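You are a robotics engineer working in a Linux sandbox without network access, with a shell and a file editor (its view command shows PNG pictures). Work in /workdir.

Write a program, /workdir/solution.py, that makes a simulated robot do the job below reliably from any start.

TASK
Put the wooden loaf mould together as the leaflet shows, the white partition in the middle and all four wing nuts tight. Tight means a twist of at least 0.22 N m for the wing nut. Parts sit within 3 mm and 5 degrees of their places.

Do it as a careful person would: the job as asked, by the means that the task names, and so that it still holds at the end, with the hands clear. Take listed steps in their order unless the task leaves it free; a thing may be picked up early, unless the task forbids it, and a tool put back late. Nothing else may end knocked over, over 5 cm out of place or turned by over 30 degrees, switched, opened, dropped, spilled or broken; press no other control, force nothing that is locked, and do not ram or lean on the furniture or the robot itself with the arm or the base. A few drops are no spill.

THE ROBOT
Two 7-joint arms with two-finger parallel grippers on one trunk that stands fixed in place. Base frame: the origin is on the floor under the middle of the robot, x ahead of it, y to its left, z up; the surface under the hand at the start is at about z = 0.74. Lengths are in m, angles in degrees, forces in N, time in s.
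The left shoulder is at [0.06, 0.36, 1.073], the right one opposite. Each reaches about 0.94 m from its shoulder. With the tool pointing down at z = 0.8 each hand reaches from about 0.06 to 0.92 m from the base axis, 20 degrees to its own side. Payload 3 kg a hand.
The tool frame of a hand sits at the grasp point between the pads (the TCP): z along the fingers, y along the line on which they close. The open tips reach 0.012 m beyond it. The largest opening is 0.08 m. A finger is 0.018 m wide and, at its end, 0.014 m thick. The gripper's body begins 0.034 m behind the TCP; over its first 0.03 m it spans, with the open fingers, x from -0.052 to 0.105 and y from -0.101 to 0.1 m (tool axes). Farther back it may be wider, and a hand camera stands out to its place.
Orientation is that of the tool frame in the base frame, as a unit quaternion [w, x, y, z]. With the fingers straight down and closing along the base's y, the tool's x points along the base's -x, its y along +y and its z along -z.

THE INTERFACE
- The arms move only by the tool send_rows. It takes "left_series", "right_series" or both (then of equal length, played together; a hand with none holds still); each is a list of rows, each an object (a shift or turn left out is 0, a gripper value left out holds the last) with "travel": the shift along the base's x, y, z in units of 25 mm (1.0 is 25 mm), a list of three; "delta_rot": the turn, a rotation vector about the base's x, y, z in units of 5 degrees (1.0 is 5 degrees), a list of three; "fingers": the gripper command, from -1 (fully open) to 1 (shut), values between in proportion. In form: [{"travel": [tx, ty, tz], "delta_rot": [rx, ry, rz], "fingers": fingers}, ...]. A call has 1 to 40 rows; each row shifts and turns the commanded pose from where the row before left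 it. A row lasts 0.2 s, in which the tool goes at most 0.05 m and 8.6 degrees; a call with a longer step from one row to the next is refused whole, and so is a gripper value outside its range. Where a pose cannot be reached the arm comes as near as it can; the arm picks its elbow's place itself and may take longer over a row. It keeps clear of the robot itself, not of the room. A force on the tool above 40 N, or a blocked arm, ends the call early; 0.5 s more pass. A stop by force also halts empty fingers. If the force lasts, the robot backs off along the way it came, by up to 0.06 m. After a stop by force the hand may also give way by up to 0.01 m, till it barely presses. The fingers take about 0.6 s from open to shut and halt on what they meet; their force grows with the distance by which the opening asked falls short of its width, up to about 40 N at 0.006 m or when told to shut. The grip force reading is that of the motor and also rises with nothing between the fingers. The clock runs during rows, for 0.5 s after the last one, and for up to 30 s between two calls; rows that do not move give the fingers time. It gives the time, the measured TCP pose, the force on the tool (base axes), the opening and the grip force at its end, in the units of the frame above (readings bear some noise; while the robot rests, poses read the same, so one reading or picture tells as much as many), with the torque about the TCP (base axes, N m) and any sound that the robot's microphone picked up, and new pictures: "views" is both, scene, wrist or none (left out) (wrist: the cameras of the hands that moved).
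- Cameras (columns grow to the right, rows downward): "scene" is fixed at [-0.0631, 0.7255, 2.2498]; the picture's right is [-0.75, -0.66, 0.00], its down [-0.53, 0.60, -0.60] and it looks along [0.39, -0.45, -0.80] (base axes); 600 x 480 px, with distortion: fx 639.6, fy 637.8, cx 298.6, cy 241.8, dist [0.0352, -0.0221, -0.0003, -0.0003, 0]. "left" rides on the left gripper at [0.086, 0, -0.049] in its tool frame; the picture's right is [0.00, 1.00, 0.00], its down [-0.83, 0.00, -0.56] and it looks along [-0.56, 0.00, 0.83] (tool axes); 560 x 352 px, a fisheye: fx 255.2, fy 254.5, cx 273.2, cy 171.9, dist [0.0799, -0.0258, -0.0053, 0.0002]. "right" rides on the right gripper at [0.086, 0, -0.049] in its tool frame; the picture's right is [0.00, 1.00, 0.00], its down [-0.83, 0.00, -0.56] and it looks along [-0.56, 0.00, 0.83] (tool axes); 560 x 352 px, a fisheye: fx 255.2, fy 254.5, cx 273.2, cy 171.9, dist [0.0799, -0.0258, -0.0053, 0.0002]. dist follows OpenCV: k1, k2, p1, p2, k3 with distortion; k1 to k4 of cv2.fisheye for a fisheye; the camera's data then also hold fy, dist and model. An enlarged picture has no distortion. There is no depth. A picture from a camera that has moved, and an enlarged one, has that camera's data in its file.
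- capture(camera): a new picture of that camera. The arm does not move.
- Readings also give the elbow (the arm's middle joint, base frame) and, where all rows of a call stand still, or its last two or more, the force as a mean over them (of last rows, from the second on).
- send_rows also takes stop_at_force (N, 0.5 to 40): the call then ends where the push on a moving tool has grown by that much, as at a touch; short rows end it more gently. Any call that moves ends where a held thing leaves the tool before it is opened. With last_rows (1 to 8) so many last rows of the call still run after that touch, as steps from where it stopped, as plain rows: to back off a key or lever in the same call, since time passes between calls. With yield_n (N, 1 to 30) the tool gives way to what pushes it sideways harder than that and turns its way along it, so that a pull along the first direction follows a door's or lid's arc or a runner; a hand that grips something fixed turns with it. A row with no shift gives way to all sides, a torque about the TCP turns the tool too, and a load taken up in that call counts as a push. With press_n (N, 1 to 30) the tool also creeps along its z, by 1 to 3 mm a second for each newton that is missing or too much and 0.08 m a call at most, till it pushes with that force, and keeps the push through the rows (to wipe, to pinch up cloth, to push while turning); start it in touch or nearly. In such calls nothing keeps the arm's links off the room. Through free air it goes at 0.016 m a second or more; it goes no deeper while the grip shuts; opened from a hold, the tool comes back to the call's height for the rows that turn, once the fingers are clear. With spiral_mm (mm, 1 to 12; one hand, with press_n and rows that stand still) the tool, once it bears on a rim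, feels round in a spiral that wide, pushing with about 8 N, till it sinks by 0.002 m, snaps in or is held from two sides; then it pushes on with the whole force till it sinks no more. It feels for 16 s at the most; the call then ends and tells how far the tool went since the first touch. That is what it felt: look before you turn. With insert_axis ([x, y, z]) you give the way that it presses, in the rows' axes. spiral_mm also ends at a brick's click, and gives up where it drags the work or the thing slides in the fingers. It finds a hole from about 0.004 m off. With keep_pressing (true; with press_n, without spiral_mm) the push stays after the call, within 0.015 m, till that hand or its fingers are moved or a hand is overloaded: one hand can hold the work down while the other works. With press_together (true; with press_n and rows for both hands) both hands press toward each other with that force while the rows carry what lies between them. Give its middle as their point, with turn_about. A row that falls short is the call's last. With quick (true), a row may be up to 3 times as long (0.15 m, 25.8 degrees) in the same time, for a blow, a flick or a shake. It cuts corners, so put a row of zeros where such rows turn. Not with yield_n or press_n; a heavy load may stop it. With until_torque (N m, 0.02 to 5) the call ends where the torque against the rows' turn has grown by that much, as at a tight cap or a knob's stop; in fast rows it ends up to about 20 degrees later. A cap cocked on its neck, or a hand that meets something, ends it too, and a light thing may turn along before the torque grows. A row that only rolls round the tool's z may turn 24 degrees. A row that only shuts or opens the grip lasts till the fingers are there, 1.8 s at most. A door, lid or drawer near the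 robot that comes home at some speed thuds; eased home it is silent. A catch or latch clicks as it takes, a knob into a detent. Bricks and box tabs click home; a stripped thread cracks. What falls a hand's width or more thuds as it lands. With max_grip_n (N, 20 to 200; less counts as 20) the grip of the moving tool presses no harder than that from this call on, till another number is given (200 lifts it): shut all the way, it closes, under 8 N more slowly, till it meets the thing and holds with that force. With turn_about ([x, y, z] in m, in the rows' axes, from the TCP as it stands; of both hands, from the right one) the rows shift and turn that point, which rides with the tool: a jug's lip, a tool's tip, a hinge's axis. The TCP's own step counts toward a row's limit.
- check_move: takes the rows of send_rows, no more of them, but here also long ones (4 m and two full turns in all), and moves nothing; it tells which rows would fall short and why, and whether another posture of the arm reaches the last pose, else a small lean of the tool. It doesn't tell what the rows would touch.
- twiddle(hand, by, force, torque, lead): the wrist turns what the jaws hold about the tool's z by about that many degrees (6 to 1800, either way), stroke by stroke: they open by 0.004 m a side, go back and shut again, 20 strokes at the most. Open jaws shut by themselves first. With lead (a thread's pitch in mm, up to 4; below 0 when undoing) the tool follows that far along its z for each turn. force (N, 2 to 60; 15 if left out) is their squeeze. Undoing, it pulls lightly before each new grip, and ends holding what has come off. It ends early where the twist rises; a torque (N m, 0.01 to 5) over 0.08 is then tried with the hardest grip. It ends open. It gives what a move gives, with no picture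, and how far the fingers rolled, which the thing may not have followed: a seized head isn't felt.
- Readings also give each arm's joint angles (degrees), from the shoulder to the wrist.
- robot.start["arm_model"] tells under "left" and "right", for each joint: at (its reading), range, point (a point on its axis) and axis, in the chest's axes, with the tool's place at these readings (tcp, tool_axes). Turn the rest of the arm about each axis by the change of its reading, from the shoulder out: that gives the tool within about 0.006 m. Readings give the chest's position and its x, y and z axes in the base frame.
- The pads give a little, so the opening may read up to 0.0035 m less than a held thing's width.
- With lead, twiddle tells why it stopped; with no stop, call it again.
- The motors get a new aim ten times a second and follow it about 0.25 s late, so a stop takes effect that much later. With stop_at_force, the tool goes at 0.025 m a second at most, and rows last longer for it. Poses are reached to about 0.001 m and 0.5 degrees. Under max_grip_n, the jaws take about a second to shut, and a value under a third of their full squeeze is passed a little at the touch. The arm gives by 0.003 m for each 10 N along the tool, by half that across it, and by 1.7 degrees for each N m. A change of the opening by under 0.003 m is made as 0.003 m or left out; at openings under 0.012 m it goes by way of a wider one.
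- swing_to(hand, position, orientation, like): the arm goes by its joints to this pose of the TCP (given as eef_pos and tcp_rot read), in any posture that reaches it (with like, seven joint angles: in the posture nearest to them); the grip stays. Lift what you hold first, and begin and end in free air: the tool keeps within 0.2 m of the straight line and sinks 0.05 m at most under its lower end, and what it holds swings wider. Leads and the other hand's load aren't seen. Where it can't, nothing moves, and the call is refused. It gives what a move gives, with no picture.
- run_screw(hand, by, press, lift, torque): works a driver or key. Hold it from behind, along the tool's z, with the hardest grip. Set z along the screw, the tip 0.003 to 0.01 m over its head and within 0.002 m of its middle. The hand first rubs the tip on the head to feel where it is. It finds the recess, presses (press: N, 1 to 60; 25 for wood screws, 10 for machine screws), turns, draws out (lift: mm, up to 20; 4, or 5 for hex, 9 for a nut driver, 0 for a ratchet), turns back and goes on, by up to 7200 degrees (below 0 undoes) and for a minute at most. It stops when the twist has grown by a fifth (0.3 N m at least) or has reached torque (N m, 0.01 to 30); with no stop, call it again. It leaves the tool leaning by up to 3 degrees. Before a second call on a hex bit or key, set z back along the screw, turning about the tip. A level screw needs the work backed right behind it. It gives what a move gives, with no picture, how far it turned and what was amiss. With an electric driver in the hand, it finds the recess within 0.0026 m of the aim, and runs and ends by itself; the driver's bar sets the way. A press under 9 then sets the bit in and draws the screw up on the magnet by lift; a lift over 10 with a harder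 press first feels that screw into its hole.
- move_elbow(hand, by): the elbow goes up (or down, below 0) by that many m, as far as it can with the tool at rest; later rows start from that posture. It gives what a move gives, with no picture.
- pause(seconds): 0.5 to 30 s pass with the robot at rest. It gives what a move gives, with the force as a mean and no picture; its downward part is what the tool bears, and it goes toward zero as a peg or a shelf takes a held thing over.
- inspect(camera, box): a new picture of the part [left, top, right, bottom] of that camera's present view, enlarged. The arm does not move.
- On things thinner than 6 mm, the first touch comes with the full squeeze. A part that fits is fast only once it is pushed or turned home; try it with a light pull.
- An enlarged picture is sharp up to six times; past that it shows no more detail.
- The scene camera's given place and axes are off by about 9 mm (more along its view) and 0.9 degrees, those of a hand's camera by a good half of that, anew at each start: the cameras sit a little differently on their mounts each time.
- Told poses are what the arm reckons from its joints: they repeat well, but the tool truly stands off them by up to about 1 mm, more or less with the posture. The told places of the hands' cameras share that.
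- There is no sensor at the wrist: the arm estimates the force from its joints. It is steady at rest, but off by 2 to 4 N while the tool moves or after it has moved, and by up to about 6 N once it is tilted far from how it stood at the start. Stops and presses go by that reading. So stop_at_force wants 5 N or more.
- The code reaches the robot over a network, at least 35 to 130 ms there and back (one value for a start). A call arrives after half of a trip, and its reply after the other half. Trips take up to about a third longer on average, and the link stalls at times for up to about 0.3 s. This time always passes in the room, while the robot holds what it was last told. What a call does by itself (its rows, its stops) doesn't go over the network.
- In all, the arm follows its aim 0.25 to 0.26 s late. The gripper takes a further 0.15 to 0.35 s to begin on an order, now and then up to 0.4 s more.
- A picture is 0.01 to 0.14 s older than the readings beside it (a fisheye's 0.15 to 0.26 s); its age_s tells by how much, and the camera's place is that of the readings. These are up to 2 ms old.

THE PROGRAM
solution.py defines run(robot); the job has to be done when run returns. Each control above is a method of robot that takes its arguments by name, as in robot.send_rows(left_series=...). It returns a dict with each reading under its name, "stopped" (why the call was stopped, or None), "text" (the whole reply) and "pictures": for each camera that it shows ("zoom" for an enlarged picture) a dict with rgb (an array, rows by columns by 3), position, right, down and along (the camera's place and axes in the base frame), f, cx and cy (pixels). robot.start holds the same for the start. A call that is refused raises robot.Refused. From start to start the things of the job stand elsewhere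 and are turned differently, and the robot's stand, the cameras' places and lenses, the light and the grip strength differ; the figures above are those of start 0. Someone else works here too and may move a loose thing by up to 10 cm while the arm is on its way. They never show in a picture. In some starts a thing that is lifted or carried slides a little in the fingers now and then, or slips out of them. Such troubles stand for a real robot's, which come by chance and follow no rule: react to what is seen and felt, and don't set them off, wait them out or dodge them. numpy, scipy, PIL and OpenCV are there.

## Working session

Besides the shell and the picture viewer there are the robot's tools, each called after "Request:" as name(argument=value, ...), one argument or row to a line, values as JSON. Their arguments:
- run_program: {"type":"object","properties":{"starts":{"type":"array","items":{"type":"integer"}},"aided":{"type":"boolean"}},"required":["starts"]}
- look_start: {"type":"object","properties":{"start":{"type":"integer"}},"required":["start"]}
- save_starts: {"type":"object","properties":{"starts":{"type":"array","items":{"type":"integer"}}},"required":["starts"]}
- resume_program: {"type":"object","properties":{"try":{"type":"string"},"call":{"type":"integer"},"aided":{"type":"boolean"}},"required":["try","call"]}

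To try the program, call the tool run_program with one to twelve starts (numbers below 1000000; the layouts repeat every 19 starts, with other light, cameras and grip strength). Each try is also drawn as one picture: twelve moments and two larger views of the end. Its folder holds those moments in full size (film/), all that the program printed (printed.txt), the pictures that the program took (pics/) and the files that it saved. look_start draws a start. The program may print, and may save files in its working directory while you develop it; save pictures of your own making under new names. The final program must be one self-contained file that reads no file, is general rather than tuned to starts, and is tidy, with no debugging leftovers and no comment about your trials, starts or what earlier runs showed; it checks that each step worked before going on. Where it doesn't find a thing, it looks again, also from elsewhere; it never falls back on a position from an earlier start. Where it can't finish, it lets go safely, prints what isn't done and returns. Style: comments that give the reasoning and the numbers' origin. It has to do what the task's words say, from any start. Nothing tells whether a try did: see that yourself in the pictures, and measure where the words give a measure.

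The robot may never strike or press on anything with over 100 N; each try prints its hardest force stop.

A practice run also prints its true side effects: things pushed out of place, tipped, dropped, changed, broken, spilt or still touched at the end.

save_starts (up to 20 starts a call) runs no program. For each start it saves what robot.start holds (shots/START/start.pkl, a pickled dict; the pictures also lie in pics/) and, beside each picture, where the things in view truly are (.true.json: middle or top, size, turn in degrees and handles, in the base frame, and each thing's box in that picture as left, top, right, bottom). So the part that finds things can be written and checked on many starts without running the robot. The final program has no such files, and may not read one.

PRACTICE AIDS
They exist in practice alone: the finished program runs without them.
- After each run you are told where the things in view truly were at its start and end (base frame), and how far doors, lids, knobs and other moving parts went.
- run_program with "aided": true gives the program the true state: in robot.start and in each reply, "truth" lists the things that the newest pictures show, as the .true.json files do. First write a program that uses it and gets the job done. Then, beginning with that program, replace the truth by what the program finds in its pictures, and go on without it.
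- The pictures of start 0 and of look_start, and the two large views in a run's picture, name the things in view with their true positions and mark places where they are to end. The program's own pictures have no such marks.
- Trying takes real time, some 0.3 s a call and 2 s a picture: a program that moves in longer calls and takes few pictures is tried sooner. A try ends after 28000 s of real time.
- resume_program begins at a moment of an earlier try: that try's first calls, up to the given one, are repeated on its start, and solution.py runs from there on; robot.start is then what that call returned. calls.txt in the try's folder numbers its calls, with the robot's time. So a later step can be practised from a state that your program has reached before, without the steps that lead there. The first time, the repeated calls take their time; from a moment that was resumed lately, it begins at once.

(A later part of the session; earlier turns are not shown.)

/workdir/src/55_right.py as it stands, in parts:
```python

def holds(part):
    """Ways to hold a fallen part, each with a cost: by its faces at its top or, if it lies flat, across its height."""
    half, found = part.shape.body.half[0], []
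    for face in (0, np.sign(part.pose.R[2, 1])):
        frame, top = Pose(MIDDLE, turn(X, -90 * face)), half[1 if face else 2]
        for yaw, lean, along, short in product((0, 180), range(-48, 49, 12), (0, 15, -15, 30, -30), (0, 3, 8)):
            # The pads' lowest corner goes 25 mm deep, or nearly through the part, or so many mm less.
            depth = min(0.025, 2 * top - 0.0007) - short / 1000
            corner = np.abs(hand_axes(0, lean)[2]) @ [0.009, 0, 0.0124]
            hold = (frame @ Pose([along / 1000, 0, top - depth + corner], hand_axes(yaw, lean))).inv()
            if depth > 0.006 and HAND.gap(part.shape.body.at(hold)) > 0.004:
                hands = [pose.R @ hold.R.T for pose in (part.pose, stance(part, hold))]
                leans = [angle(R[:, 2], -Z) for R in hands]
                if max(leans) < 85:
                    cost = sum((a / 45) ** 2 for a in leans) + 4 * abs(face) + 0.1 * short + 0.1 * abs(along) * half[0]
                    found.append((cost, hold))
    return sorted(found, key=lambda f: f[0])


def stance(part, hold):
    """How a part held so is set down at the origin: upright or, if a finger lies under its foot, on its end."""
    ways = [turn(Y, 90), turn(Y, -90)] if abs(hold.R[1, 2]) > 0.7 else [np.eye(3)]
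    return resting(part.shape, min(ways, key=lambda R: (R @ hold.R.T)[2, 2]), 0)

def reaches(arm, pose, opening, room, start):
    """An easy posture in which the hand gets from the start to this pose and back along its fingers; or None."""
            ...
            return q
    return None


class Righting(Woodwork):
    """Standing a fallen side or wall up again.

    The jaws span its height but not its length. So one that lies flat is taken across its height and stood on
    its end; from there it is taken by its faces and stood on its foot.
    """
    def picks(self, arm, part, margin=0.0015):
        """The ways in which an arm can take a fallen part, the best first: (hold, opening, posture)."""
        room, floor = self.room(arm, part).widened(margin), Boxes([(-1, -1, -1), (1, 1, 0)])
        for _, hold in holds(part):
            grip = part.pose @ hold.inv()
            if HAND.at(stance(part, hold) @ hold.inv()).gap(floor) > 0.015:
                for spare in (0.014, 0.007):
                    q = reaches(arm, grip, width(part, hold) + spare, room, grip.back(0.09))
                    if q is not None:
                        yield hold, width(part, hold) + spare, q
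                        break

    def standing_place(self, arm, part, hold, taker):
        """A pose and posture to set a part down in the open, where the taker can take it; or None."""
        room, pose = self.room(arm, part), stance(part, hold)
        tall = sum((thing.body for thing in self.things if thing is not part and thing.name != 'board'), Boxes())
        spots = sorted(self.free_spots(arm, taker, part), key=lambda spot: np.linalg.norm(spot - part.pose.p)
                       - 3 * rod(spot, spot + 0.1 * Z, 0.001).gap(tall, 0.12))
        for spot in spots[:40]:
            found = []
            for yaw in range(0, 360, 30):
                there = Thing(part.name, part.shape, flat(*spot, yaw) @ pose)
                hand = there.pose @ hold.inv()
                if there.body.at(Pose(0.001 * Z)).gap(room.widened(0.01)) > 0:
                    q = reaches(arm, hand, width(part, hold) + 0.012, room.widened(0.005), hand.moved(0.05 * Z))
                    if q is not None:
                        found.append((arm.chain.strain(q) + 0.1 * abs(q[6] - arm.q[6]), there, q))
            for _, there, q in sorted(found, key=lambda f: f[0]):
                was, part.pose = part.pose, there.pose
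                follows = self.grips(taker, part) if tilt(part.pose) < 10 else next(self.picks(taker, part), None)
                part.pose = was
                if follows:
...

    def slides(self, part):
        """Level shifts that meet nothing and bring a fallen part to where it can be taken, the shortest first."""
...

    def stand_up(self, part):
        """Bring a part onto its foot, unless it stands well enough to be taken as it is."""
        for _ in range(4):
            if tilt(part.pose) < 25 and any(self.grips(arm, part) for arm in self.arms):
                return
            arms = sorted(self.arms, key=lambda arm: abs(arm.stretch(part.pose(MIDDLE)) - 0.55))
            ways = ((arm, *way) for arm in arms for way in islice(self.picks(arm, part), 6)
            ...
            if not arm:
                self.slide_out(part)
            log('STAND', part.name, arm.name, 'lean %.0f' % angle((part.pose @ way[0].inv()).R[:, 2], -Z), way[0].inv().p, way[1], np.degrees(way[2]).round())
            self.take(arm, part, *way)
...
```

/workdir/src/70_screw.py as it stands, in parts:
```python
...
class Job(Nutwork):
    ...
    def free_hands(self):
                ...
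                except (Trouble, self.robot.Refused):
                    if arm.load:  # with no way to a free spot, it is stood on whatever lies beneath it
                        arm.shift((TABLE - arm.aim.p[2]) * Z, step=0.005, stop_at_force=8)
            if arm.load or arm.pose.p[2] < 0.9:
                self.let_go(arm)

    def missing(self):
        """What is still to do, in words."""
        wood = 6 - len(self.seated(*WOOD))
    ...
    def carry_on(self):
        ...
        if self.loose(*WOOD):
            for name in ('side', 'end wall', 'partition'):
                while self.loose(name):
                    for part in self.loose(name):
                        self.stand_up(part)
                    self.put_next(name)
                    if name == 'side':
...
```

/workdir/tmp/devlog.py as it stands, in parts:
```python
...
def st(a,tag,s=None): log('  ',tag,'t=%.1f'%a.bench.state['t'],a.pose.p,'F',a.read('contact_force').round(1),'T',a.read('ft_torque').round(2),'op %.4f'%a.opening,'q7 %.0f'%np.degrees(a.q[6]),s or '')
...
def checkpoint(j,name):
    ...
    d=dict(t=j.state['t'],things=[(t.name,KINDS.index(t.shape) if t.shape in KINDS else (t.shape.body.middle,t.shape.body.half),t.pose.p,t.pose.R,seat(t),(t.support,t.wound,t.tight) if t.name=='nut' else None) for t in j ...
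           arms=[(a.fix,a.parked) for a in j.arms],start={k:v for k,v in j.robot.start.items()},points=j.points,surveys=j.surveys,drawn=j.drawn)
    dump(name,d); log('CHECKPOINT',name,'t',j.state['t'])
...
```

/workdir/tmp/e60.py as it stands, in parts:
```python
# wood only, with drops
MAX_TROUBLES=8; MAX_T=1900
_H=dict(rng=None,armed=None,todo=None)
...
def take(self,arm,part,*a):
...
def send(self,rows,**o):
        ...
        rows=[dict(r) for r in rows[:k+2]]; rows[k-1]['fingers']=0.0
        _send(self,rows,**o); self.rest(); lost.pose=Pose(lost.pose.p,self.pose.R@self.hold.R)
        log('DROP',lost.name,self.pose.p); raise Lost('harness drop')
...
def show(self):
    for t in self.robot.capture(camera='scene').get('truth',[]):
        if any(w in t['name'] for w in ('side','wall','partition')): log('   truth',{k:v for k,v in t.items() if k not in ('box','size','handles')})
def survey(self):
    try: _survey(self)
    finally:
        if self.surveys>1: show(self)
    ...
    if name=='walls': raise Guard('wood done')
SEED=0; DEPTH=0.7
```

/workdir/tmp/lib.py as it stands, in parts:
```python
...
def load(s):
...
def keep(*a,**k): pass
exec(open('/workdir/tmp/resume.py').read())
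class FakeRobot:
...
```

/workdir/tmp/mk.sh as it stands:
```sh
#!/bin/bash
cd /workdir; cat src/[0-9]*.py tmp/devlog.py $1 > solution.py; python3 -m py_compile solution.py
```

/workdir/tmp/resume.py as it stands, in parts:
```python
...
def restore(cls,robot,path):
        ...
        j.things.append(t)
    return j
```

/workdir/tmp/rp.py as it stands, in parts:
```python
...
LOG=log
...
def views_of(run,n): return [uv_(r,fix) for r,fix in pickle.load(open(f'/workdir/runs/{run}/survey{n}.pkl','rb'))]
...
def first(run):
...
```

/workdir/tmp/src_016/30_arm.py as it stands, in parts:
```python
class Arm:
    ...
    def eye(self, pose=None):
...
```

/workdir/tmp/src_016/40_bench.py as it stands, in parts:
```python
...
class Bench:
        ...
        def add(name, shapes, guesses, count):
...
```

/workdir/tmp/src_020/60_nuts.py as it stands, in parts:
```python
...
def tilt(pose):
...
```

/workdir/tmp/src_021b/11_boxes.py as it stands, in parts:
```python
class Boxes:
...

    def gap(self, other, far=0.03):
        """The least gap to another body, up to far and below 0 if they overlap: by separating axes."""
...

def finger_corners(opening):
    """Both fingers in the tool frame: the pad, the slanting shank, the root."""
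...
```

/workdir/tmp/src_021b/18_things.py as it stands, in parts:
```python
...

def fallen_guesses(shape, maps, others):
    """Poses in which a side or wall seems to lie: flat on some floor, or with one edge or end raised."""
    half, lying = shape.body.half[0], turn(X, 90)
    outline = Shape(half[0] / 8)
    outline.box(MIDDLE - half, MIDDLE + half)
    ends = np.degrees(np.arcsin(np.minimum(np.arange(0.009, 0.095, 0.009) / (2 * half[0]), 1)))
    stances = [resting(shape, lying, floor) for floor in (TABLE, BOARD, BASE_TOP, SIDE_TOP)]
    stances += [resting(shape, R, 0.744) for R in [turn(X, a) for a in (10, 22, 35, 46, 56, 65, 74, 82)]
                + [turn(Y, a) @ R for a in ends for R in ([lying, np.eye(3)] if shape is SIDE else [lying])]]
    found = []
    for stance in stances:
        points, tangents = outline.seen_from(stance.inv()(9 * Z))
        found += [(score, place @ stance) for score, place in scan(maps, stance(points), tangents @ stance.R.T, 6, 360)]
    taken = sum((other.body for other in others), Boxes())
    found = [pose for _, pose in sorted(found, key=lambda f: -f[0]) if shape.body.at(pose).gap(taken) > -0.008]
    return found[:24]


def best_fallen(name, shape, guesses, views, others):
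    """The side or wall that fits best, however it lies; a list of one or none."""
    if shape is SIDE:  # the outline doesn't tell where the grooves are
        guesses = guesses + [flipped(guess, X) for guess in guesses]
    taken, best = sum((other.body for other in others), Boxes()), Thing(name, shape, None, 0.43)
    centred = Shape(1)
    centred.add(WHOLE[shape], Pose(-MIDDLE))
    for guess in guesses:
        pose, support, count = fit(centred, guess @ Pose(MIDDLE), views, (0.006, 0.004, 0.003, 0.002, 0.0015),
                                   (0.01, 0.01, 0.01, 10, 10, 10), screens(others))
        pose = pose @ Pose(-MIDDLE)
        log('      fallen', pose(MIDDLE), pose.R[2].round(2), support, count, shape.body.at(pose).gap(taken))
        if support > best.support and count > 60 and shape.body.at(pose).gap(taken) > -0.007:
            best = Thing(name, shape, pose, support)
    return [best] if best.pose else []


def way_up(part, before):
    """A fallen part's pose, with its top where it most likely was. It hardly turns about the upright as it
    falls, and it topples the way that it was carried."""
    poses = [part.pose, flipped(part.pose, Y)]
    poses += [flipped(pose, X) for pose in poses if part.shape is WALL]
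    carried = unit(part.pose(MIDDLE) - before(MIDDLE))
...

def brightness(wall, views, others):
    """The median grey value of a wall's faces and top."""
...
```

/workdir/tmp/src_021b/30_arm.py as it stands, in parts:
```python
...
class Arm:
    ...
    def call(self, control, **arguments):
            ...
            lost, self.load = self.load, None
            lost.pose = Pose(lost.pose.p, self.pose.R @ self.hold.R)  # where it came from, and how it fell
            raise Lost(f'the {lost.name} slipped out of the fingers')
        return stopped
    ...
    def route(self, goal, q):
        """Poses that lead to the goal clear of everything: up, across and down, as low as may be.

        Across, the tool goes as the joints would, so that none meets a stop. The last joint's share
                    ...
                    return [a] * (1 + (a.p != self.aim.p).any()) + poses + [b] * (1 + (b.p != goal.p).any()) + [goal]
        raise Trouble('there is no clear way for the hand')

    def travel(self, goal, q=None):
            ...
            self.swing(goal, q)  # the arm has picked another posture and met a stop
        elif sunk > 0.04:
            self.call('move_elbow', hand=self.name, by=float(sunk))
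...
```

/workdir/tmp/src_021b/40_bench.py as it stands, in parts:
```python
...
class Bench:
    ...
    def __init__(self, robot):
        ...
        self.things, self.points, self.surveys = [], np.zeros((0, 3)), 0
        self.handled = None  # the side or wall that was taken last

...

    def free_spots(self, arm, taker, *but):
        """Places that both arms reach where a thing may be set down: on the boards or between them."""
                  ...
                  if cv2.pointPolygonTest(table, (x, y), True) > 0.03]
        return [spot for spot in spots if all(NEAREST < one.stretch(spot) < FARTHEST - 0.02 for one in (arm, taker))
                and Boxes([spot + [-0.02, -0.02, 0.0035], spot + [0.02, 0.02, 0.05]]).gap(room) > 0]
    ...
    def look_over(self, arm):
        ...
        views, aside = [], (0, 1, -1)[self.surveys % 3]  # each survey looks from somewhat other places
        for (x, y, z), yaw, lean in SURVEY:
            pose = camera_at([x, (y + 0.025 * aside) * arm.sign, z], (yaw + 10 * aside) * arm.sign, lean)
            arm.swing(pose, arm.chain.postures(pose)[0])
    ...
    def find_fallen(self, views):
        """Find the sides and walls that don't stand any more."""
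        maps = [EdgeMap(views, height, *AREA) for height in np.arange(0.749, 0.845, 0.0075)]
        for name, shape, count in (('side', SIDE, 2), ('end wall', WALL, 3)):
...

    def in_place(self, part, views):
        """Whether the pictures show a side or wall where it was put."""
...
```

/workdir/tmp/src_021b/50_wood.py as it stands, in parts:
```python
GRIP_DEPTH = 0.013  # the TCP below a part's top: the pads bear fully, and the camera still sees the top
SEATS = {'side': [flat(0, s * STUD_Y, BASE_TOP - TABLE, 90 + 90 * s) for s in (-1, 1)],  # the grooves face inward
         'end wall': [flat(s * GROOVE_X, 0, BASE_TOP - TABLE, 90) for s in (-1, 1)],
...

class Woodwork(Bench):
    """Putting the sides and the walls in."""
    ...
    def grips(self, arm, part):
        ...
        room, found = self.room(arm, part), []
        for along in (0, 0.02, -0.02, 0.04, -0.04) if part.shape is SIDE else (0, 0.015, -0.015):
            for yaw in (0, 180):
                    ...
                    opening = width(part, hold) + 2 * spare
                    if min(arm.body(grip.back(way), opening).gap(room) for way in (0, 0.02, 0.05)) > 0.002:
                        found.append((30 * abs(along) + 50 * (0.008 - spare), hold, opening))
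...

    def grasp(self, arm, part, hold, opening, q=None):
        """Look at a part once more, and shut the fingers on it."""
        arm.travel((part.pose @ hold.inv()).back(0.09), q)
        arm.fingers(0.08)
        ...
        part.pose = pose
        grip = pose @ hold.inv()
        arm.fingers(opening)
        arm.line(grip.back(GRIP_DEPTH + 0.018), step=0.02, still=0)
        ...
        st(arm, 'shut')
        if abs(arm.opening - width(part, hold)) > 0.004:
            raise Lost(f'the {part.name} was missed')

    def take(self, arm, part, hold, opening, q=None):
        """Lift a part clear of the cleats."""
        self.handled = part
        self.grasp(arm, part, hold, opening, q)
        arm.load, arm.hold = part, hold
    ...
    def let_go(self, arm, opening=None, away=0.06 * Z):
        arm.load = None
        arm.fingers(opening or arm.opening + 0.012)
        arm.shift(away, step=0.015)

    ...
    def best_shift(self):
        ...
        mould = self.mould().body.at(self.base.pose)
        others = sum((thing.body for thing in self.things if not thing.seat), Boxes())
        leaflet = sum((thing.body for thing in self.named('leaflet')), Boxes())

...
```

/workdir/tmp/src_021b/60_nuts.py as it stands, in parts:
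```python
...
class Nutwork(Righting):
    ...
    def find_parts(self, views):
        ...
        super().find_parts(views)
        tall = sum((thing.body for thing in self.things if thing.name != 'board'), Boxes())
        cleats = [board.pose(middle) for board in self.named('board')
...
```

```bash
cd /workdir; python3 - <<'E'
def sub(p,a,b,n=1):
    s=open(p).read(); assert s.count(a)>=1,(p,a); assert n!=1 or s.count(a)==1,(p,a,s.count(a)); open(p,'w').write(s.replace(a,b))
# boxes
sub('src/11_boxes.py','''    def gap(self, other, far=0.03):''','''    def __iter__(self):
        for middle, half, axes in zip(self.middle, self.half, self.axes):
            yield Boxes([-half, half]).at(Pose(middle, axes.T))

    def gap(self, other, far=0.03):''')
sub('src/11_boxes.py','''def finger_corners(opening):''','''def bulk(things):
    return sum((thing.body for thing in things), Boxes())


def finger_corners(opening):''')
# arm
sub('src/30_arm.py','''            lost.pose = Pose(lost.pose.p, self.pose.R @ self.hold.R)  # where it came from, and how it fell
''','''            lost.pose = self.pose @ self.hold
''')
sub('src/30_arm.py','''        """Poses that lead to the goal clear of everything: up, across and down, as low as may be.
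''','''        """Poses that lead to the goal clear of everything: up, across and down, as low as may be; or None.
''')
s=open('src/30_arm.py').read()
old=s[s.index("        raise Trouble('there is no clear way for the hand')"):s.index("        elif sunk > 0.04:")]
new='''        return None

    def detour(self, goal, q):
        """Go round things by the joints: a tree of clear ways grows from either end toward random postures."""
        room, chain, dice = self.bench.room(self), self.chain, np.random.default_rng(0)

        def gap(joints):
            pose, points, _ = chain.fk(joints)
            ahead = pose.p[0] > 0.28 and pose.p[2] < 1.3 and points[3, 2] > 1  # of the trunk, with the elbow up
            return self.body(pose, q=joints).gap(room) if ahead else -1

        ends = [(end, gap(end) - 0.002) for end in (self.q, q)]

        def toward(a, b):
            """The farthest posture on the straight way that keeps 15 mm clear, or less near an end that has less."""
            for joints in np.linspace(a, b, int(np.abs(b - a).max() / 0.025) + 2)[1:]:
                if gap(joints) < min(0.015, *(least + 0.03 * np.abs(joints - end).max() for end, least in ends)):
                    return a
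                a = joints
            return b

        trees, aim = [[[self.q]], [[q]]], q
        for _ in range(400):
            for tree in trees:
                path = min(tree, key=lambda path: np.linalg.norm(path[-1] - aim))
                tree.append(path + [toward(path[-1], aim)])
            if all(tree[-1][-1] is aim for tree in trees):
                break
            aim = np.clip(q + dice.uniform() * (self.q - q) + dice.normal(size=7) * 0.4, chain.low, chain.high)
        else:
            raise Trouble('there is no clear way for the hand')
        a, *path = trees[0][-1] + trees[1][-1][::-1]
        log('   detour', len(trees[0]), len(path))
        while path:
            skip = max([0] + [i for i, b in enumerate(path) if toward(a, b) is b])
            for joints in np.linspace(a, path[skip], int(np.abs(path[skip] - a).max() / 0.7) + 2)[1:]:
                self.swing(goal if np.allclose(joints, q) else chain.fk(joints)[0], joints)
                log('      leg', self.pose.p, np.degrees(self.q - joints).round(), self.bench.state['t'])
            a, path = path[skip], path[skip + 1:]

    def travel(self, goal, q=None):
        """Go through free air to a pose well clear of things."""
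        self.bench.make_way(self)
        if q is None:
            postures = self.chain.postures(goal)
            if not postures:
                raise Trouble('a pose is out of reach')
            q = min(postures, key=lambda p: self.chain.strain(p) + 0.1 * abs(p[6] - self.q[6]))
        poses = self.route(goal, q)
        if poses and self.line(*poses, step=0.045, spin=8.5, still=2):
            raise Trouble('the hand was stopped on its way')
        sunk = self.chain.fk(q)[1][3, 2] - self.read('elbow')[2]
        log('   travel', 't', self.bench.state['t'], goal.p, 'top %.2f' % max(p.p[2] for p in poses or [goal]), 'off %.1f %.1f' % (self.pose.gap(goal)[0] * 1000, self.pose.gap(goal)[1]), 'elbow %.2f sunk %.2f q7 %.0f' % (np.linalg.norm(self.read('elbow') - self.chain.fk(q)[1][3]), sunk, np.degrees(self.q - q)[6]))
        way, swing = self.pose.gap(goal)
        if way > 0.005 or swing > 2.5:  # there was no simple way, or the arm has picked another posture and met a stop
            self.detour(goal, q)
'''
s=s.replace(old,new); open('src/30_arm.py','w').write(s)
# wood
sub('src/50_wood.py',"for along in (0, 0.02, -0.02, 0.04, -0.04) if part.shape is SIDE else (0, 0.015, -0.015):","for along in ALONG[part.shape]:")
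sub('src/50_wood.py',"""                    if min(arm.body(grip.back(way), opening).gap(room) for way in (0, 0.02, 0.05)) > 0.002:""",
"""                    hand = HAND + Boxes(*finger_corners(opening))
                    if min(hand.at(grip.back(way)).gap(room) for way in (0, 0.02, 0.05)) > 0.002:""")
sub('src/50_wood.py',"SEATS = {","ALONG = {SIDE: (0, 0.02, -0.02, 0.04, -0.04, 0.06, -0.06),  # farther off its middle, a side swivels in a weak grip\n         WALL: (0, 0.015, -0.015, 0.03, -0.03)}\nSEATS = {")
sub('src/50_wood.py','''    def grasp(self, arm, part, hold, opening, q=None):
        """Look at a part once more, and shut the fingers on it."""
        arm.travel((part.pose @ hold.inv()).back(0.09), q)''','''    def grasp(self, arm, part, hold, opening, q=None, askew=0):
        """Look at a part once more, and shut the fingers on it; if they come askew, they turn it to fit."""
        arm.travel(grip_on(part, hold, askew).back(0.09), q)''')
sub('src/50_wood.py',"        grip = pose @ hold.inv()\n        arm.fingers(opening)","        grip = grip_on(part, hold, askew)\n        arm.fingers(opening)")
sub('src/50_wood.py',"if abs(arm.opening - width(part, hold)) > 0.004:","if not -0.004 < arm.opening - width(part, hold) < 0.004 + 0.0004 * abs(askew):")
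sub('src/50_wood.py','''    def take(self, arm, part, hold, opening, q=None):
        """Lift a part clear of the cleats."""
        self.handled = part
        self.grasp(arm, part, hold, opening, q)''','''    def take(self, arm, part, hold, *how):
        """Lift a part clear of the cleats."""
        self.handled, self.came_from = part, part.pose(MIDDLE)
        self.grasp(arm, part, hold, *how)''')
sub('src/50_wood.py','''class Woodwork(Bench):''','''def grip_on(part, hold, askew):
    """The hand's pose for a hold, turned by so many degrees about the part's length."""
    return (part.pose @ hold.inv()).turned(part.pose.R[:, 0], askew)


class Woodwork(Bench):''')
sub('src/50_wood.py',"others = sum((thing.body for thing in self.things if not thing.seat), Boxes())\n        leaflet = sum((thing.body for thing in self.named('leaflet')), Boxes())","others, leaflet = bulk(thing for thing in self.things if not thing.seat), bulk(self.named('leaflet'))")
# bench
sub('src/40_bench.py',"        self.handled = None  # the side or wall that was taken last","        self.handled, self.came_from = None, None  # the side or wall that was taken last, and from where")
sub('src/40_bench.py',"""        for (x, y, z), yaw, lean in SURVEY:
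            pose = camera_at([x, (y + 0.025 * aside) * arm.sign, z], (yaw + 10 * aside) * arm.sign, lean)""",
"""        on_end = self.handled and self.handled.shape is SIDE and abs(self.handled.pose.R[2, 0]) > 0.95
        for (x, y, z), yaw, lean in SURVEY:
            place = [x, (y + 0.025 * aside) * arm.sign, max(z, 1.22) if on_end else z]  # it may be 0.27 m tall now
            pose = camera_at(place, (yaw + 10 * aside) * arm.sign, lean)""")
s=open('src/40_bench.py').read()
old=s[s.index('        maps = [EdgeMap(views, height, *AREA) for height in np.arange(0.749'):s.index("    def in_place(")]
new='''        maps = [EdgeMap(views, height, *AREA) for height in np.arange(0.749, 0.9, 0.0075)]
        last = self.handled.pose
        below = [last.moved(-drop * Z) for drop in np.arange(0, 0.2, 0.012)]  # it may have fallen straight down
        for name, shape, count in (('side', SIDE, 2), ('end wall', WALL, 3)):
            for _ in range(count - sum(thing.shape is shape for thing in self.things)):
                guesses = fallen_guesses(shape, maps, self.things) + below * (shape is self.handled.shape)
                for part in best_fallen(name, shape, guesses, views, self.things):
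                    part.pose = way_up(part, last, self.came_from)
                    log('FALLEN', name, part.pose(MIDDLE), part.pose.R[2].round(2), part.support)
                    self.things.append(part)

'''
s=s.replace(old,new); open('src/40_bench.py','w').write(s)
# things
s=open('src/18_things.py').read()
old=s[s.index("def fallen_guesses("):s.index("def brightness(")]
new='''def fallen_guesses(shape, maps, others):
    """Poses in which a side or wall seems to be: flat or upright on some floor, or with one edge or end raised."""
    half, lying = shape.body.half[0], turn(X, 90)
    outline = Shape(half[0] / 8)
    outline.box(MIDDLE - half, MIDDLE + half)
    ends = np.degrees(np.arcsin(np.minimum(np.arange(0.009, min(2 * half[0] + 0.005, 0.14), 0.009) / (2 * half[0]), 1)))
    stances = [resting(shape, R, floor) for R in (lying, np.eye(3)) for floor in (TABLE, BOARD, BASE_TOP, SIDE_TOP)]
    stances += [resting(shape, R, floor) for floor in (0.744, BASE_TOP)
                for R in [turn(X, a) for a in (10, 22, 35, 46, 56, 65, 74, 82)]
                + [turn(Y, a) @ R for a in ends for R in (lying, np.eye(3))]]
    found = []
    for stance in stances:
        points, tangents = outline.seen_from(stance.inv()(9 * Z))
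        found += [(score, place @ stance) for score, place in scan(maps, stance(points), tangents @ stance.R.T, 8, 360)]
    taken = bulk(others)
    found = [pose for _, pose in sorted(found, key=lambda f: -f[0]) if shape.body.at(pose).gap(taken) > -0.008]
    return found[:30]


def best_fallen(name, shape, guesses, views, others):
    """The side or wall that fits best, however it lies; a list of one or none."""
    if shape is SIDE:  # the outline doesn't tell where the grooves are
        guesses = guesses + [flipped(guess, X) for guess in guesses]
    taken, centred = bulk(others) + Boxes([(0, -1, 0), (2, 1, TABLE)]), Shape(1)
    centred.add(WHOLE[shape], Pose(-MIDDLE))

    def tried(middle):
        middle, support, count = fit(centred, middle, views, (0.006, 0.004, 0.003, 0.002, 0.0015),
                                     (0.01, 0.01, 0.01, 10, 10, 10), screens(others))
        log('      fallen', middle.p, middle.R[2].round(2), support, count)
        return support * (count > 60 and shape.body.at(middle @ Pose(-MIDDLE)).gap(taken) > -0.007), middle

    fits = [tried(guess @ Pose(MIDDLE)) for guess in guesses]
    # A fit may catch on some of the edges only, above all on the long ones; so the best are shaken and fitted again.
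    spread = np.r_[0.2 * shape.body.half[0, 0], 0.004, 0.004, np.radians([8, 3, 3])]
    for i, shake in enumerate(np.random.default_rng(0).normal(size=(30, 6)) * spread):
        fits.sort(key=lambda f: -f[0])
        fits.append(tried(fits[i % 3][1] @ nudged(Pose(), shake)))
    support, middle = max(fits, key=lambda f: f[0])
    return [Thing(name, shape, middle @ Pose(-MIDDLE), support)] if support > 0.43 else []


def way_up(part, before, came_from):
    """A fallen part's pose, with its top where it most likely was. It hardly turns about the upright as it
    falls, and it topples the way that it was carried."""
    poses = [part.pose, flipped(part.pose, Y)]
    poses += [flipped(pose, X) for pose in poses if part.shape is WALL]
    carried = unit(part.pose(MIDDLE) - came_from)
    return max((pose for pose in poses if tilt(pose) < 115),
               key=lambda pose: np.trace(before.R.T @ pose.R) + 0.5 * pose.R[:, 2] @ carried)


'''
s=s.replace(old,new); open('src/18_things.py','w').write(s)
# righting
s=open('src/55_right.py').read()
old=s[s.index("def holds(part):"):s.index("def stance(")]
new='''def holds(part):
    """Ways to take a fallen part, the best first: by its faces at its top or, if it lies flat, across its height.

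    Each is the part's pose in the tool frame, and how far askew the fingers come.
    """
    half, found = part.shape.body.half[0], []
    for face in (0, np.sign(part.pose.R[2, 1])):
        frame, top = Pose(MIDDLE, turn(X, -90 * face)), half[1 if face else 2]
        for yaw, lean, along, short in product((0, 180), range(-48, 49, 12), ALONG[part.shape], (0, 3, 9)):
            # The pads' lowest corner goes 25 mm deep, or nearly through the part, or so many mm less.
            depth = min(0.025, 2 * top - 0.0007) - short / 1000
            corner = np.abs(hand_axes(0, lean)[2]) @ [0.009, 0, 0.0124]
            hold = (frame @ Pose([along, 0, top - depth + corner], hand_axes(yaw, lean))).inv()
            if depth > 0.006 and HAND.gap(part.shape.body.at(hold)) > 0.004:
                for askew in [0] if face else (0, 11, -11, 22, -22):
                    leans = [angle(R[:, 2], -Z) for R in (grip_on(part, hold, askew).R, stance(part, hold).R @ hold.R.T)]
                    if max(leans) < 85:
                        cost = 4 * abs(face) + 0.1 * short + 150 * abs(along) * half[0] + 0.1 * abs(askew)
                        found.append((cost + sum((a / 45) ** 2 for a in leans), hold, askew))
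    return [way for _, *way in sorted(found, key=lambda f: f[0])]


'''
s=s.replace(old,new)
old=s[s.index('        """The ways in which an arm can take a fallen part'):s.index("    def standing_place(")]
new='''        """The ways in which an arm can take a fallen part, the best first: (hold, opening, posture, askew)."""
        room, floor = self.room(arm, part).widened(margin), Boxes([(-1, -1, -1), (1, 1, 0)])
        for hold, askew in holds(part):
            grip = grip_on(part, hold, askew)
            if HAND.at(stance(part, hold) @ hold.inv()).gap(floor) > 0.015:
                for spare in (0.014, 0.007):
                    opening = width(part, hold) + spare + 0.0005 * abs(askew)
                    q = reaches(arm, grip, opening, room, grip.back(0.09))
                    if q is not None:
                        yield hold, opening, q, askew
                        break

'''
s=s.replace(old,new)
s=s.replace("tall = sum((thing.body for thing in self.things if thing is not part and thing.name != 'board'), Boxes())","tall = bulk(thing for thing in self.things if thing is not part and thing.name != 'board')")
old=s[s.index("    def slides("):s.index("    def stand_up(")]
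new='''    def slides(self, arm, part):
        """Level ways, as lists of shifts, that bring a fallen part to where it can be taken; the shortest first."""
        middle, lying = part.pose(MIDDLE), turn(Z, heading(part.pose.R[:, 0])) @ turn(X, 90)
        # It slides over what it lies on, and pushes nuts aside; anything else is in its way.
        sunk, raised = (part.body.at(Pose(by * Z)) for by in (-0.012, 0.003))
        room = sum((box for box in self.room(arm, part, *self.loose('nut'))
                    if box.gap(sunk) > min(box.gap(part.body), 0) - 0.003), Boxes())
        need, spots = min(raised.gap(room), 0.001) - 0.001, self.free_spots(arm, arm, part)
        ways, seen = [[(0, 0)]], {(0, 0)}
        for way in ways:  # it grows as a front, in steps of 12 mm
            shifts = 0.012 * np.c_[way, np.zeros(len(way))]
            for i, spot in enumerate(spots):
                if len(way) > 2 and np.abs(middle + shifts[-1] - spot)[:2].max() < 0.0061:
                    was, part.pose = part.pose, resting(part.shape, lying, 0).moved(spots.pop(i))
                    taken = any(next(self.picks(one, part, 0.006), None) for one in self.arms)
                    part.pose = was
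                    if taken:
                        yield shifts
            for step in ((1, 0), (0, 1), (-1, 0), (0, -1), (1, 1), (1, -1), (-1, 1), (-1, -1)):
                cell = way[-1][0] + step[0], way[-1][1] + step[1]
                if cell not in seen and len(way) < 24:
                    seen.add(cell)
                    shift = 0.012 * np.r_[cell, 0]
                    if self.over_table(middle + shift, 0) and raised.at(Pose(shift)).gap(room) > need:
                        ways.append(way + [cell])

    def press_on(self, arm, part, shifts):
        """A hand pose and posture with the shut fingertips on a part's upper face, clear all the way; or None."""
        room, hand = self.room(arm, part), HAND + Boxes(*finger_corners(0))
        face = part.pose(MIDDLE + np.sign(part.pose.R[2, 1]) * part.shape.body.half[0, 1] * Y)
        path = [0.05 * Z, *shifts[::2], shifts[-1], shifts[-1] + 0.05 * Z]
        for lean in (0, 15, -15, 30, -30, 45, -45):
            found = []
            for yaw in range(0, 360, 30):
                pose = Pose(face, hand_axes(yaw, lean)) @ Pose([0.009 * np.sign(lean), 0, -0.0124])
                if HAND.at(pose).gap(part.body) > 0.003 and all(hand.at(pose.moved(by)).gap(room) > 0.002 for by in path):
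                    q = arm.posture(pose, room)
                    end = None if q is None else arm.chain.ik(q, pose.moved(shifts[-1]))
                    if end is not None:
                        found.append((max(arm.chain.strain(q), arm.chain.strain(end)), pose, q))
            if found and min(f[0] for f in found) < 2.8:
                return min(found, key=lambda f: f[0])[1:]
        return None

    def slide_out(self, part, arms):
        """Press the fingertips onto a part that no hand can take where it lies, and slide it into the open.

        Rubber holds on wood three times as well as wood on the table, so a light push is enough.
        """
        for arm in arms:
            for shifts in islice(self.slides(arm, part), 8):
                found = self.press_on(arm, part, shifts)
                if found:
                    pose, q = found
                    log('SLIDE', part.name, arm.name, shifts[-1], len(shifts), 'lean %.0f' % angle(pose.R[:, 2], -Z), np.degrees(q).round())
                    arm.travel(pose.moved(0.07 * Z), q)
                    arm.fingers(0)
                    arm.line(pose.moved(0.02 * Z), step=0.02, still=0)
                    arm.line(pose.moved(-0.012 * Z), step=0.003, stop_at_force=7)
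                    st(arm, 'on it %.1f' % ((arm.pose.p - pose.p)[2] * 1000))
                    arm.line(*map(arm.aim.moved, shifts), step=0.017, still=0, press_n=8, insert_axis=[0, 0, -1])
                    st(arm, 'slid', self.state['stopped'])
                    arm.shift((pose.p[2] + 0.06 - arm.aim.p[2]) * Z, step=0.02)
                    part.pose = part.pose.moved(shifts[-1])
                    raise Lost(f'the {part.name} has been slid into the open')
        raise Trouble(f'no hand can take the {part.name}')

'''
s=s.replace(old,new)
s=s.replace('''        """Bring a part onto its foot, unless it stands well enough to be taken as it is."""
        for _ in range(4):
            if tilt(part.pose) < 25 and any(self.grips(arm, part) for arm in self.arms):
                return
''','''        """Bring a part onto its foot in the open, unless it stands well enough to be taken as it is."""
        for _ in range(4):
            if (tilt(part.pose) < 25 and part.pose.p[2] < BASE_TOP - 0.003
                    and self.best_way(part, part.pose)[1]):
                return
''').replace("                self.slide_out(part)","                self.slide_out(part, arms)").replace("way[1], np.degrees(way[2]).round())","way[1], np.degrees(way[2]).round(), way[3])")
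open('src/55_right.py','w').write(s)
s=open('src/40_bench.py').read()
old=s[s.index("    def free_spots("):s.index("        return [spot for spot in spots if all(NEAREST")]
new='''    def over_table(self, point, margin):
        """The table's own edges aren't looked for; what lies between the things on it is table."""
        corners = [thing.pose(cube(0, np.r_[half, 0]))[:, :2] for thing, half in
                   [(self.base, BASE_HALF)] + [(board, BOARD_HALF) for board in self.named('board')]]
        table = cv2.convexHull(np.float32(np.concatenate(corners)))
        return cv2.pointPolygonTest(table, (float(point[0]), float(point[1])), True) > margin

    def free_spots(self, arm, taker, *but):
        """Places that both arms reach where a thing may be set down: on the boards or between them."""
        room = self.room(arm, *but)
        spots = [board.pose([x, y, BOARD - TABLE]) for board in self.named('board')
                 for x in np.linspace(-0.127, 0.127, 9) for y in np.linspace(-0.082, 0.082, 5)]
        spots += [np.array([x, y, TABLE]) for x in np.arange(0.33, 0.8, 0.035) for y in np.arange(-0.4, 0.4, 0.035)
                  if self.over_table((x, y), 0.03)]
'''
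s=s.replace(old,new); open('src/40_bench.py','w').write(s)
sub('src/60_nuts.py',"tall = sum((thing.body for thing in self.things if thing.name != 'board'), Boxes())","tall = bulk(thing for thing in self.things if thing.name != 'board')")
# job
sub('src/70_screw.py','''                    if arm.load:  # with no way to a free spot, it is stood on whatever lies beneath it
                        arm.shift((TABLE - arm.aim.p[2]) * Z, step=0.005, stop_at_force=8)
            if arm.load or arm.pose.p[2] < 0.9:
                self.let_go(arm)''','''                    if arm.load:  # with no way to a free spot, it is stood on whatever lies beneath it
                        arm.shift((TABLE - arm.aim.p[2]) * Z, step=0.005, stop_at_force=8)
                        arm.load.pose = arm.pose @ arm.hold
            if arm.load or arm.pose.p[2] < 0.9:
                arm.load, room = None, self.room(arm, arm.load if arm.load and arm.load.name == 'nut' else None)
                ways = [0.06 * Z, -0.06 * arm.aim.R[:, 2]]
                self.let_go(arm, away=max(ways, key=lambda way: arm.body(arm.aim.moved(way)).gap(room)))''')
sub('src/70_screw.py',"""                arm.load, room = None, self.room(arm, arm.load if arm.load and arm.load.name == 'nut' else None)
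                ways = [0.06 * Z, -0.06 * arm.aim.R[:, 2]]
""","""                arm.load = None
                room, ways = self.room(arm), [0.06 * Z, -0.06 * arm.aim.R[:, 2]]
""")
sub('src/70_screw.py','''            for name in ('side', 'end wall', 'partition'):
                while self.loose(name):
                    for part in self.loose(name):
                        self.stand_up(part)
                    self.put_next(name)''','''            for part in sorted(self.loose(*WOOD), key=lambda part: -part.pose(MIDDLE)[2]):  # one may lie on another
                self.stand_up(part)
            for name in ('side', 'end wall', 'partition'):
                while self.loose(name):
                    self.put_next(name)''')
E
sed -i 's/lost.pose=Pose(lost.pose.p,self.pose.R@self.hold.R)/lost.pose=self.pose@self.hold/' tmp/e60.py
cat > tmp/t58.py <<'E'
exec(open('/workdir/tmp/rp.py').read())
def log(*a):
    if a[0] in('FALLEN',): LOG(*a)
def plan(j,part):
    arms = sorted(j.arms, key=lambda arm: abs(arm.stretch(part.pose(MIDDLE)) - 0.55)); msg=''
    for k in range(3):
        t0=time.time()
        if k and tilt(part.pose)<25: break
        r=next(((arm,way,f) for arm in arms for way in islice(j.picks(arm,part),6) for f in [j.standing_place(arm,part,way[0],arm)] if f),None)
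        if not r:
            msg+=' | NONE picks %s'%[len(list(islice(j.picks(a,part),3))) for a in arms]
            f=next(((arm,sh,f) for arm in arms for sh in islice(j.slides(arm,part),8) for f in [j.press_on(arm,part,sh)] if f),None)
            return msg+(' SLIDE %s %s n%d lean %.0f'%(f[0].name,f[1][-1].round(2),len(f[1]),angle(f[2][0].R[:,2],-Z)) if f else ' NO SLIDE')+' %.0fs'%(time.time()-t0)
        arm,(hold,op,q,ask),(place,q2)=r
        ln=lambda p:angle((p@hold.inv()).R[:,2],-Z)*np.sign((p@hold.inv()).R[2,0])
        msg+=' | %s lean %.0f->%.0f ask %d at %s str %.1f %.1f d %.2f %.0fs'%(arm.name[0],ln(part.pose),ln(place),ask,(hold.inv().p*1000).round(),arm.chain.strain(q),arm.chain.strain(q2),np.linalg.norm((place(MIDDLE)-part.pose(MIDDLE))[:2]),time.time()-t0)
        part.pose=place
    return msg
if __name__=='__main__':
  for run,n,seated in [('022_start0',3,1),('022_start2',2,1),('022_start5',2,1),('022_start10',2,1)][int(sys.argv[1])::2]:
    j=first(run); sides=j.named('side'); LOG(run)
    if seated: sides[0].seat=min(SEATS['side'],key=lambda s:(j.base.pose@s).p[0]); j.place_mould(j.base.pose)
    j.handled=sides[1]; j.came_from=sides[1].pose.p; t0=time.time()
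    try: j.find_parts(views_of(run,n))
    except Lost as e: LOG(e); continue
    LOG('%.0fs'%(time.time()-t0))
    for part in j.loose(*WOOD):
        if tilt(part.pose)>15 or part.name=='side': LOG(part.name,plan(j,part))
E
(python3 tmp/t58.py 0 > tmp/o0 2>&1 & python3 tmp/t58.py 1 > tmp/o1 2>&1; wait); cat tmp/o0 tmp/o1
```

```text
022_start0
FALLEN side [0.7447,0.0215,0.7637] [ 0.08,-1.  , 0.  ] 0.6012
90s
side  | l lean 20->-66 ask 0 at [-0. -4. 33.] str 1.8 1.9 d 0.21 19s | l lean -66->24 ask 22 at [20.  0. 56.] str 2.0 0.6 d 0.13 4s
022_start5
FALLEN side [0.685 ,0.2611,0.8274] [-0.38,-0.01, 0.92] 0.6536
89s
side  | l lean -10->12 ask 0 at [ 0. -0. 55.] str 0.7 0.8 d 0.10 0s
022_start2
19s
side  | r lean -0->0 ask -11 at [20.  0. 53.] str 1.2 1.4 d 0.04 0s
022_start10
FALLEN side [ 0.7213,-0.2363, 0.7555] [-0.04, 1.  , 0.01] 0.6787
FALLEN end wall [ 0.6226,-0.4008, 0.7624] [-0.02, 1.  , 0.01] 0.7108
94s
side  | r lean 22->-66 ask 0 at [-0.  4. 33.] str 1.1 1.5 d 0.08 5s | r lean 66->-24 ask 11 at [-60.   0.  56.] str 2.5 1.2 d 0.06 5s
end wall  | NONE picks [0, 0] SLIDE right [0.   0.07 0.  ] n7 lean 0 3s
```

```bash
cd /workdir; python3 - <<'E'
p='src/55_right.py'; s=open(p).read()
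s=s.replace("for askew in [0] if face else (0, 11, -11, 22, -22):","for askew in [0] if face or abs(part.pose.R[2, 0]) > 0.5 else (0, 11, -11, 22, -22):")
open(p,'w').write(s)
p='tmp/e60.py'; s=open(p).read()
s=s.replace("SEED=0; DEPTH=0.7","SEED=0; DEPTH=0.85").replace("MAX_TROUBLES=8; MAX_T=1900","MAX_TROUBLES=7; MAX_T=1700")
s=s.replace("('side','wall','partition')","('side','wall','partition','parts board')")
s=s.replace("""def survey(self):
""","""def survey(self):
    if self.things: checkpoint(self,'pre%d'%(self.surveys+1))
""")
open(p,'w').write(s)
p='tmp/devlog.py'; s=open(p).read()
s=s.replace("drawn=j.drawn)","drawn=j.drawn,handled=j.handled and (j.handled.name,j.handled.pose.p,j.handled.pose.R,j.came_from))")
open(p,'w').write(s)
p='tmp/resume.py'; s=open(p).read()
s=s.replace("    return j","""    if d.get('handled'):
        n,p,R,j.came_from=d['handled']; j.handled=Thing(n,SIDE if n=='side' else WALL,Pose(p,R))
    return j""")
open(p,'w').write(s)
E
tmp/mk.sh tmp/e60.py
```

```text
(no output)
```

Request:
run_program(
  starts=[2,5,8,10,12,14],
  aided=true,
)

```text
start 2: the program ran to its end; ended at 820 s after 445 calls; force stops 0; side effects: none; picture: runs/025_start2/film.png
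truly, at the start (base frame, m): studded base board middle [0.62, -0.03, 0.786], turned -90.0 degrees; grooved side middle [0.623, 0.2, 0.779], turned -162.0 degrees; end wall middle [0.608, 0.303, 0.779], turned -90.0 degrees; grooved side middle [0.739, -0.252, 0.779], turned 83.0 degrees; end wall middle [0.64, -0.329, 0.779], turned -95.0 degrees; loaf partition middle [0.634, -0.399, 0.779], turned -95.0 degrees; wing nut middle [0.433, 0.304, 0.752], turned 175.0 degrees; wing nut middle [0.609, 0.354, 0.752], turned -83.0 degrees; wing nut middle [0.646, -0.226, 0.752], turned -68.0 degrees; wing nut middle [0.529, -0.422, 0.751], turned 17.0 degrees; right mould parts board middle [0.6, -0.321, 0.749], turned -95.0 degrees; left mould parts board middle [0.568, 0.273, 0.749], turned -90.0 degrees; loaf mould leaflet middle [0.905, -0.148, 0.873], turned -83.0 degrees
truly, at the end (base frame, m): studded base board middle [0.62, -0.03, 0.786], turned -90.0 degrees; grooved side middle [0.632, 0.203, 0.822], turned -92.0 degrees; end wall middle [0.608, 0.307, 0.779], turned -90.0 degrees; grooved side middle [0.739, -0.252, 0.779], turned 83.0 degrees; end wall middle [0.64, -0.329, 0.779], turned -95.0 degrees; loaf partition middle [0.634, -0.399, 0.779], turned -95.0 degrees; wing nut middle [0.432, 0.304, 0.752], turned 175.0 degrees; wing nut middle [0.609, 0.355, 0.752], turned -83.0 degrees; wing nut middle [0.646, -0.226, 0.752], turned -68.0 degrees; wing nut middle [0.529, -0.422, 0.751], turned 17.0 degrees; right mould parts board middle [0.6, -0.321, 0.749], turned -95.0 degrees

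start 5: the program ran to its end; ended at 698 s after 431 calls; force stops 0; side effects: none; picture: runs/025_start5/film.png
truly, at the start (base frame, m): studded base board middle [0.698, 0.058, 0.786], turned -86.0 degrees; grooved side middle [0.725, 0.422, 0.779], turned 177.0 degrees; end wall middle [0.7, 0.386, 0.779], turned -93.0 degrees; grooved side middle [0.671, -0.162, 0.779], turned -3.0 degrees; end wall middle [0.706, -0.242, 0.779], turned -93.0 degrees; loaf partition middle [0.702, -0.311, 0.779], turned -93.0 degrees; wing nut middle [0.541, 0.396, 0.752], turned 176.0 degrees; wing nut middle [0.736, 0.473, 0.746], turned -98.0 degrees; wing nut middle [0.507, -0.138, 0.747], turned -78.0 degrees; wing nut middle [0.617, -0.254, 0.752], turned 151.0 degrees; left mould parts board middle [0.659, 0.359, 0.749], turned -93.0 degrees; right mould parts board middle [0.666, -0.234, 0.749], turned -93.0 degrees
truly, at the end (base frame, m): studded base board middle [0.698, 0.058, 0.786], turned -86.0 degrees; grooved side middle [0.725, 0.422, 0.779], turned 177.0 degrees; end wall middle [0.7, 0.386, 0.779], turned -93.0 degrees; grooved side middle [0.671, -0.162, 0.779], turned -3.0 degrees; end wall middle [0.706, -0.242, 0.779], turned -93.0 degrees; loaf partition middle [0.702, -0.311, 0.779], turned -93.0 degrees; wing nut middle [0.541, 0.396, 0.752], turned 176.0 degrees; wing nut middle [0.507, -0.138, 0.747], turned -78.0 degrees; wing nut middle [0.617, -0.254, 0.752], turned 151.0 degrees; right mould parts board middle [0.666, -0.234, 0.749], turned -93.0 degrees

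start 8: the program ran to its end; ended at 689 s after 421 calls; force stops 0; side effects: none; picture: runs/025_start8/film.png
truly, at the start (base frame, m): studded base board middle [0.571, 0.087, 0.786], turned 80.0 degrees; grooved side middle [0.495, 0.32, 0.779], turned -2.0 degrees; end wall middle [0.538, 0.421, 0.779], turned -92.0 degrees; grooved side middle [0.51, -0.166, 0.779], turned -8.0 degrees; end wall middle [0.539, -0.248, 0.779], turned -98.0 degrees; loaf partition middle [0.529, -0.317, 0.779], turned -98.0 degrees; wing nut middle [0.421, 0.24, 0.746], turned 104.0 degrees; wing nut middle [0.428, 0.516, 0.746], turned 52.0 degrees; wing nut middle [0.633, -0.244, 0.752], turned 161.0 degrees; wing nut middle [0.428, -0.321, 0.752], turned -38.0 degrees; right mould parts board middle [0.5, -0.238, 0.749], turned -98.0 degrees; loaf mould leaflet middle [0.832, 0.192, 0.873], turned -76.0 degrees; left mould parts board middle [0.497, 0.392, 0.749], turned -92.0 degrees
truly, at the end (base frame, m): studded base board middle [0.557, 0.089, 0.786], turned 79.0 degrees; grooved side middle [0.608, 0.079, 0.79], turned 79.0 degrees; end wall middle [0.575, 0.183, 0.79], turned 79.0 degrees; grooved side middle [0.505, 0.098, 0.79], turned -101.0 degrees; end wall middle [0.538, -0.006, 0.79], turned -101.0 degrees; loaf partition middle [0.555, 0.088, 0.79], turned -101.0 degrees; wing nut middle [0.42, 0.242, 0.746], turned 104.0 degrees; wing nut middle [0.428, 0.524, 0.746], turned 46.0 degrees; wing nut middle [0.633, -0.244, 0.752], turned 161.0 degrees; wing nut middle [0.428, -0.321, 0.752], turned -38.0 degrees; loaf mould leaflet middle [0.832, 0.192, 0.873], turned -76.0 degrees; left mould parts board middle [0.497,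 0.4, 0.749], turned -91.0 degrees; right mould parts board middle [0.5, -0.238, 0.749], turned -98.0 degrees

start 10: the program ran to its end; ended at 428 s after 248 calls; force stops 0; side effects: none; picture: runs/025_start10/film.png
truly, at the start (base frame, m): studded base board middle [0.622, -0.049, 0.786], turned 89.0 degrees; grooved side middle [0.463, 0.139, 0.779], turned -113.0 degrees; end wall middle [0.615, 0.29, 0.779], turned -90.0 degrees; grooved side middle [0.602, -0.286, 0.779], turned -13.0 degrees; end wall middle [0.624, -0.37, 0.779], turned -103.0 degrees; loaf partition middle [0.609, -0.438, 0.779], turned -103.0 degrees; wing nut middle [0.707, 0.279, 0.752], turned 21.0 degrees; wing nut middle [0.703, 0.329, 0.752], turned 153.0 degrees; wing nut middle [0.455, -0.161, 0.746], turned -19.0 degrees; wing nut middle [0.533, -0.377, 0.752], turned 30.0 degrees; right mould parts board middle [0.586, -0.356, 0.749], turned -103.0 degrees; left mould parts board middle [0.574, 0.26, 0.749], turned -90.0 degrees
truly, at the end (base frame, m): studded base board middle [0.622, -0.049, 0.786], turned 89.0 degrees; grooved side middle [0.569, -0.047, 0.79], turned -91.0 degrees; end wall middle [0.624, 0.048, 0.79], turned 89.0 degrees; grooved side middle [0.674, -0.049, 0.79], turned 89.0 degrees; end wall middle [0.618, -0.145, 0.79], turned 89.0 degrees; loaf partition middle [0.989, -0.537, 0.745], turned 102.0 degrees; wing nut middle [0.708, 0.279, 0.752], turned 21.0 degrees; wing nut middle [0.704, 0.328, 0.752], turned 153.0 degrees; wing nut middle [0.455, -0.161, 0.746], turned -19.0 degrees; wing nut middle [0.533, -0.377, 0.752], turned 30.0 degrees; right mould parts board middle [0.586, -0.356, 0.749], turned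 -103.0 degrees

start 12: the program ran to its end; ended at 851 s after 469 calls; force stops 0; side effects: none; picture: runs/025_start12/film.png
truly, at the start (base frame, m): studded base board middle [0.654, 0.07, 0.786], turned -80.0 degrees; grooved side middle [0.592, 0.279, 0.779], turned 11.0 degrees; end wall middle [0.661, 0.421, 0.779], turned -82.0 degrees; grooved side middle [0.486, -0.301, 0.779], turned -89.0 degrees; end wall middle [0.647, -0.241, 0.779], turned -80.0 degrees; loaf partition middle [0.66, -0.31, 0.779], turned -80.0 degrees; wing nut middle [0.731, 0.37, 0.752], turned 48.0 degrees; wing nut middle [0.469, 0.403, 0.751], turned -161.0 degrees; wing nut middle [0.564, -0.134, 0.749], turned -155.0 degrees; wing nut middle [0.566, -0.291, 0.752], turned 108.0 degrees; right mould parts board middle [0.607, -0.243, 0.749], turned -80.0 degrees; left mould parts board middle [0.626, 0.386, 0.749], turned -82.0 degrees
truly, at the end (base frame, m): studded base board middle [0.654, 0.07, 0.786], turned -80.0 degrees; grooved side middle [0.795, 0.18, 0.762], turned 29.0 degrees; end wall middle [0.661, 0.421, 0.779], turned -82.0 degrees; grooved side middle [0.601, 0.062, 0.79], turned -80.0 degrees; end wall middle [0.647, -0.241, 0.779], turned -80.0 degrees; loaf partition middle [0.66, -0.31, 0.779], turned -80.0 degrees; wing nut middle [0.732, 0.371, 0.752], turned 48.0 degrees; wing nut middle [0.469, 0.403, 0.751], turned -161.0 degrees; wing nut middle [0.564, -0.134, 0.749], turned -155.0 degrees; wing nut middle [0.566, -0.291, 0.752], turned 108.0 degrees; right mould parts board middle [0.607, -0.243, 0.749], turned -80.0 degrees

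start 14: the program ran to its end; ended at 911 s after 524 calls; force stops 0; side effects: lm end0 on the floor; picture: runs/025_start14/film.png
truly, at the start (base frame, m): studded base board middle [0.579, -0.022, 0.786], turned 165.0 degrees; grooved side middle [0.669, 0.232, 0.779], turned 3.0 degrees; end wall middle [0.618, 0.268, 0.779], turned -86.0 degrees; grooved side middle [0.531, -0.294, 0.779], turned 13.0 degrees; end wall middle [0.587, -0.36, 0.779], turned -77.0 degrees; loaf partition middle [0.603, -0.428, 0.779], turned -77.0 degrees; wing nut middle [0.707, 0.301, 0.752], turned 120.0 degrees; wing nut middle [0.573, 0.336, 0.752], turned 170.0 degrees; wing nut middle [0.383, -0.38, 0.748], turned -111.0 degrees; wing nut middle [0.405, -0.473, 0.746], turned 59.0 degrees; left mould parts board middle [0.58, 0.235, 0.749], turned -86.0 degrees; right mould parts board middle [0.547, -0.364, 0.749], turned -77.0 degrees
truly, at the end (base frame, m): studded base board middle [0.579, -0.023, 0.786], turned 165.0 degrees; grooved side middle [0.592, 0.027, 0.79], turned 165.0 degrees; grooved side middle [0.565, -0.074, 0.79], turned -15.0 degrees; end wall middle [0.587, -0.36, 0.779], turned -77.0 degrees; loaf partition middle [0.603, -0.428, 0.779], turned -77.0 degrees; wing nut middle [0.708, 0.3, 0.752], turned 120.0 degrees; wing nut middle [0.573, 0.336, 0.752], turned 170.0 degrees; wing nut middle [0.383, -0.38, 0.748], turned -111.0 degrees; wing nut middle [0.405, -0.473, 0.746], turned 59.0 degrees
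```

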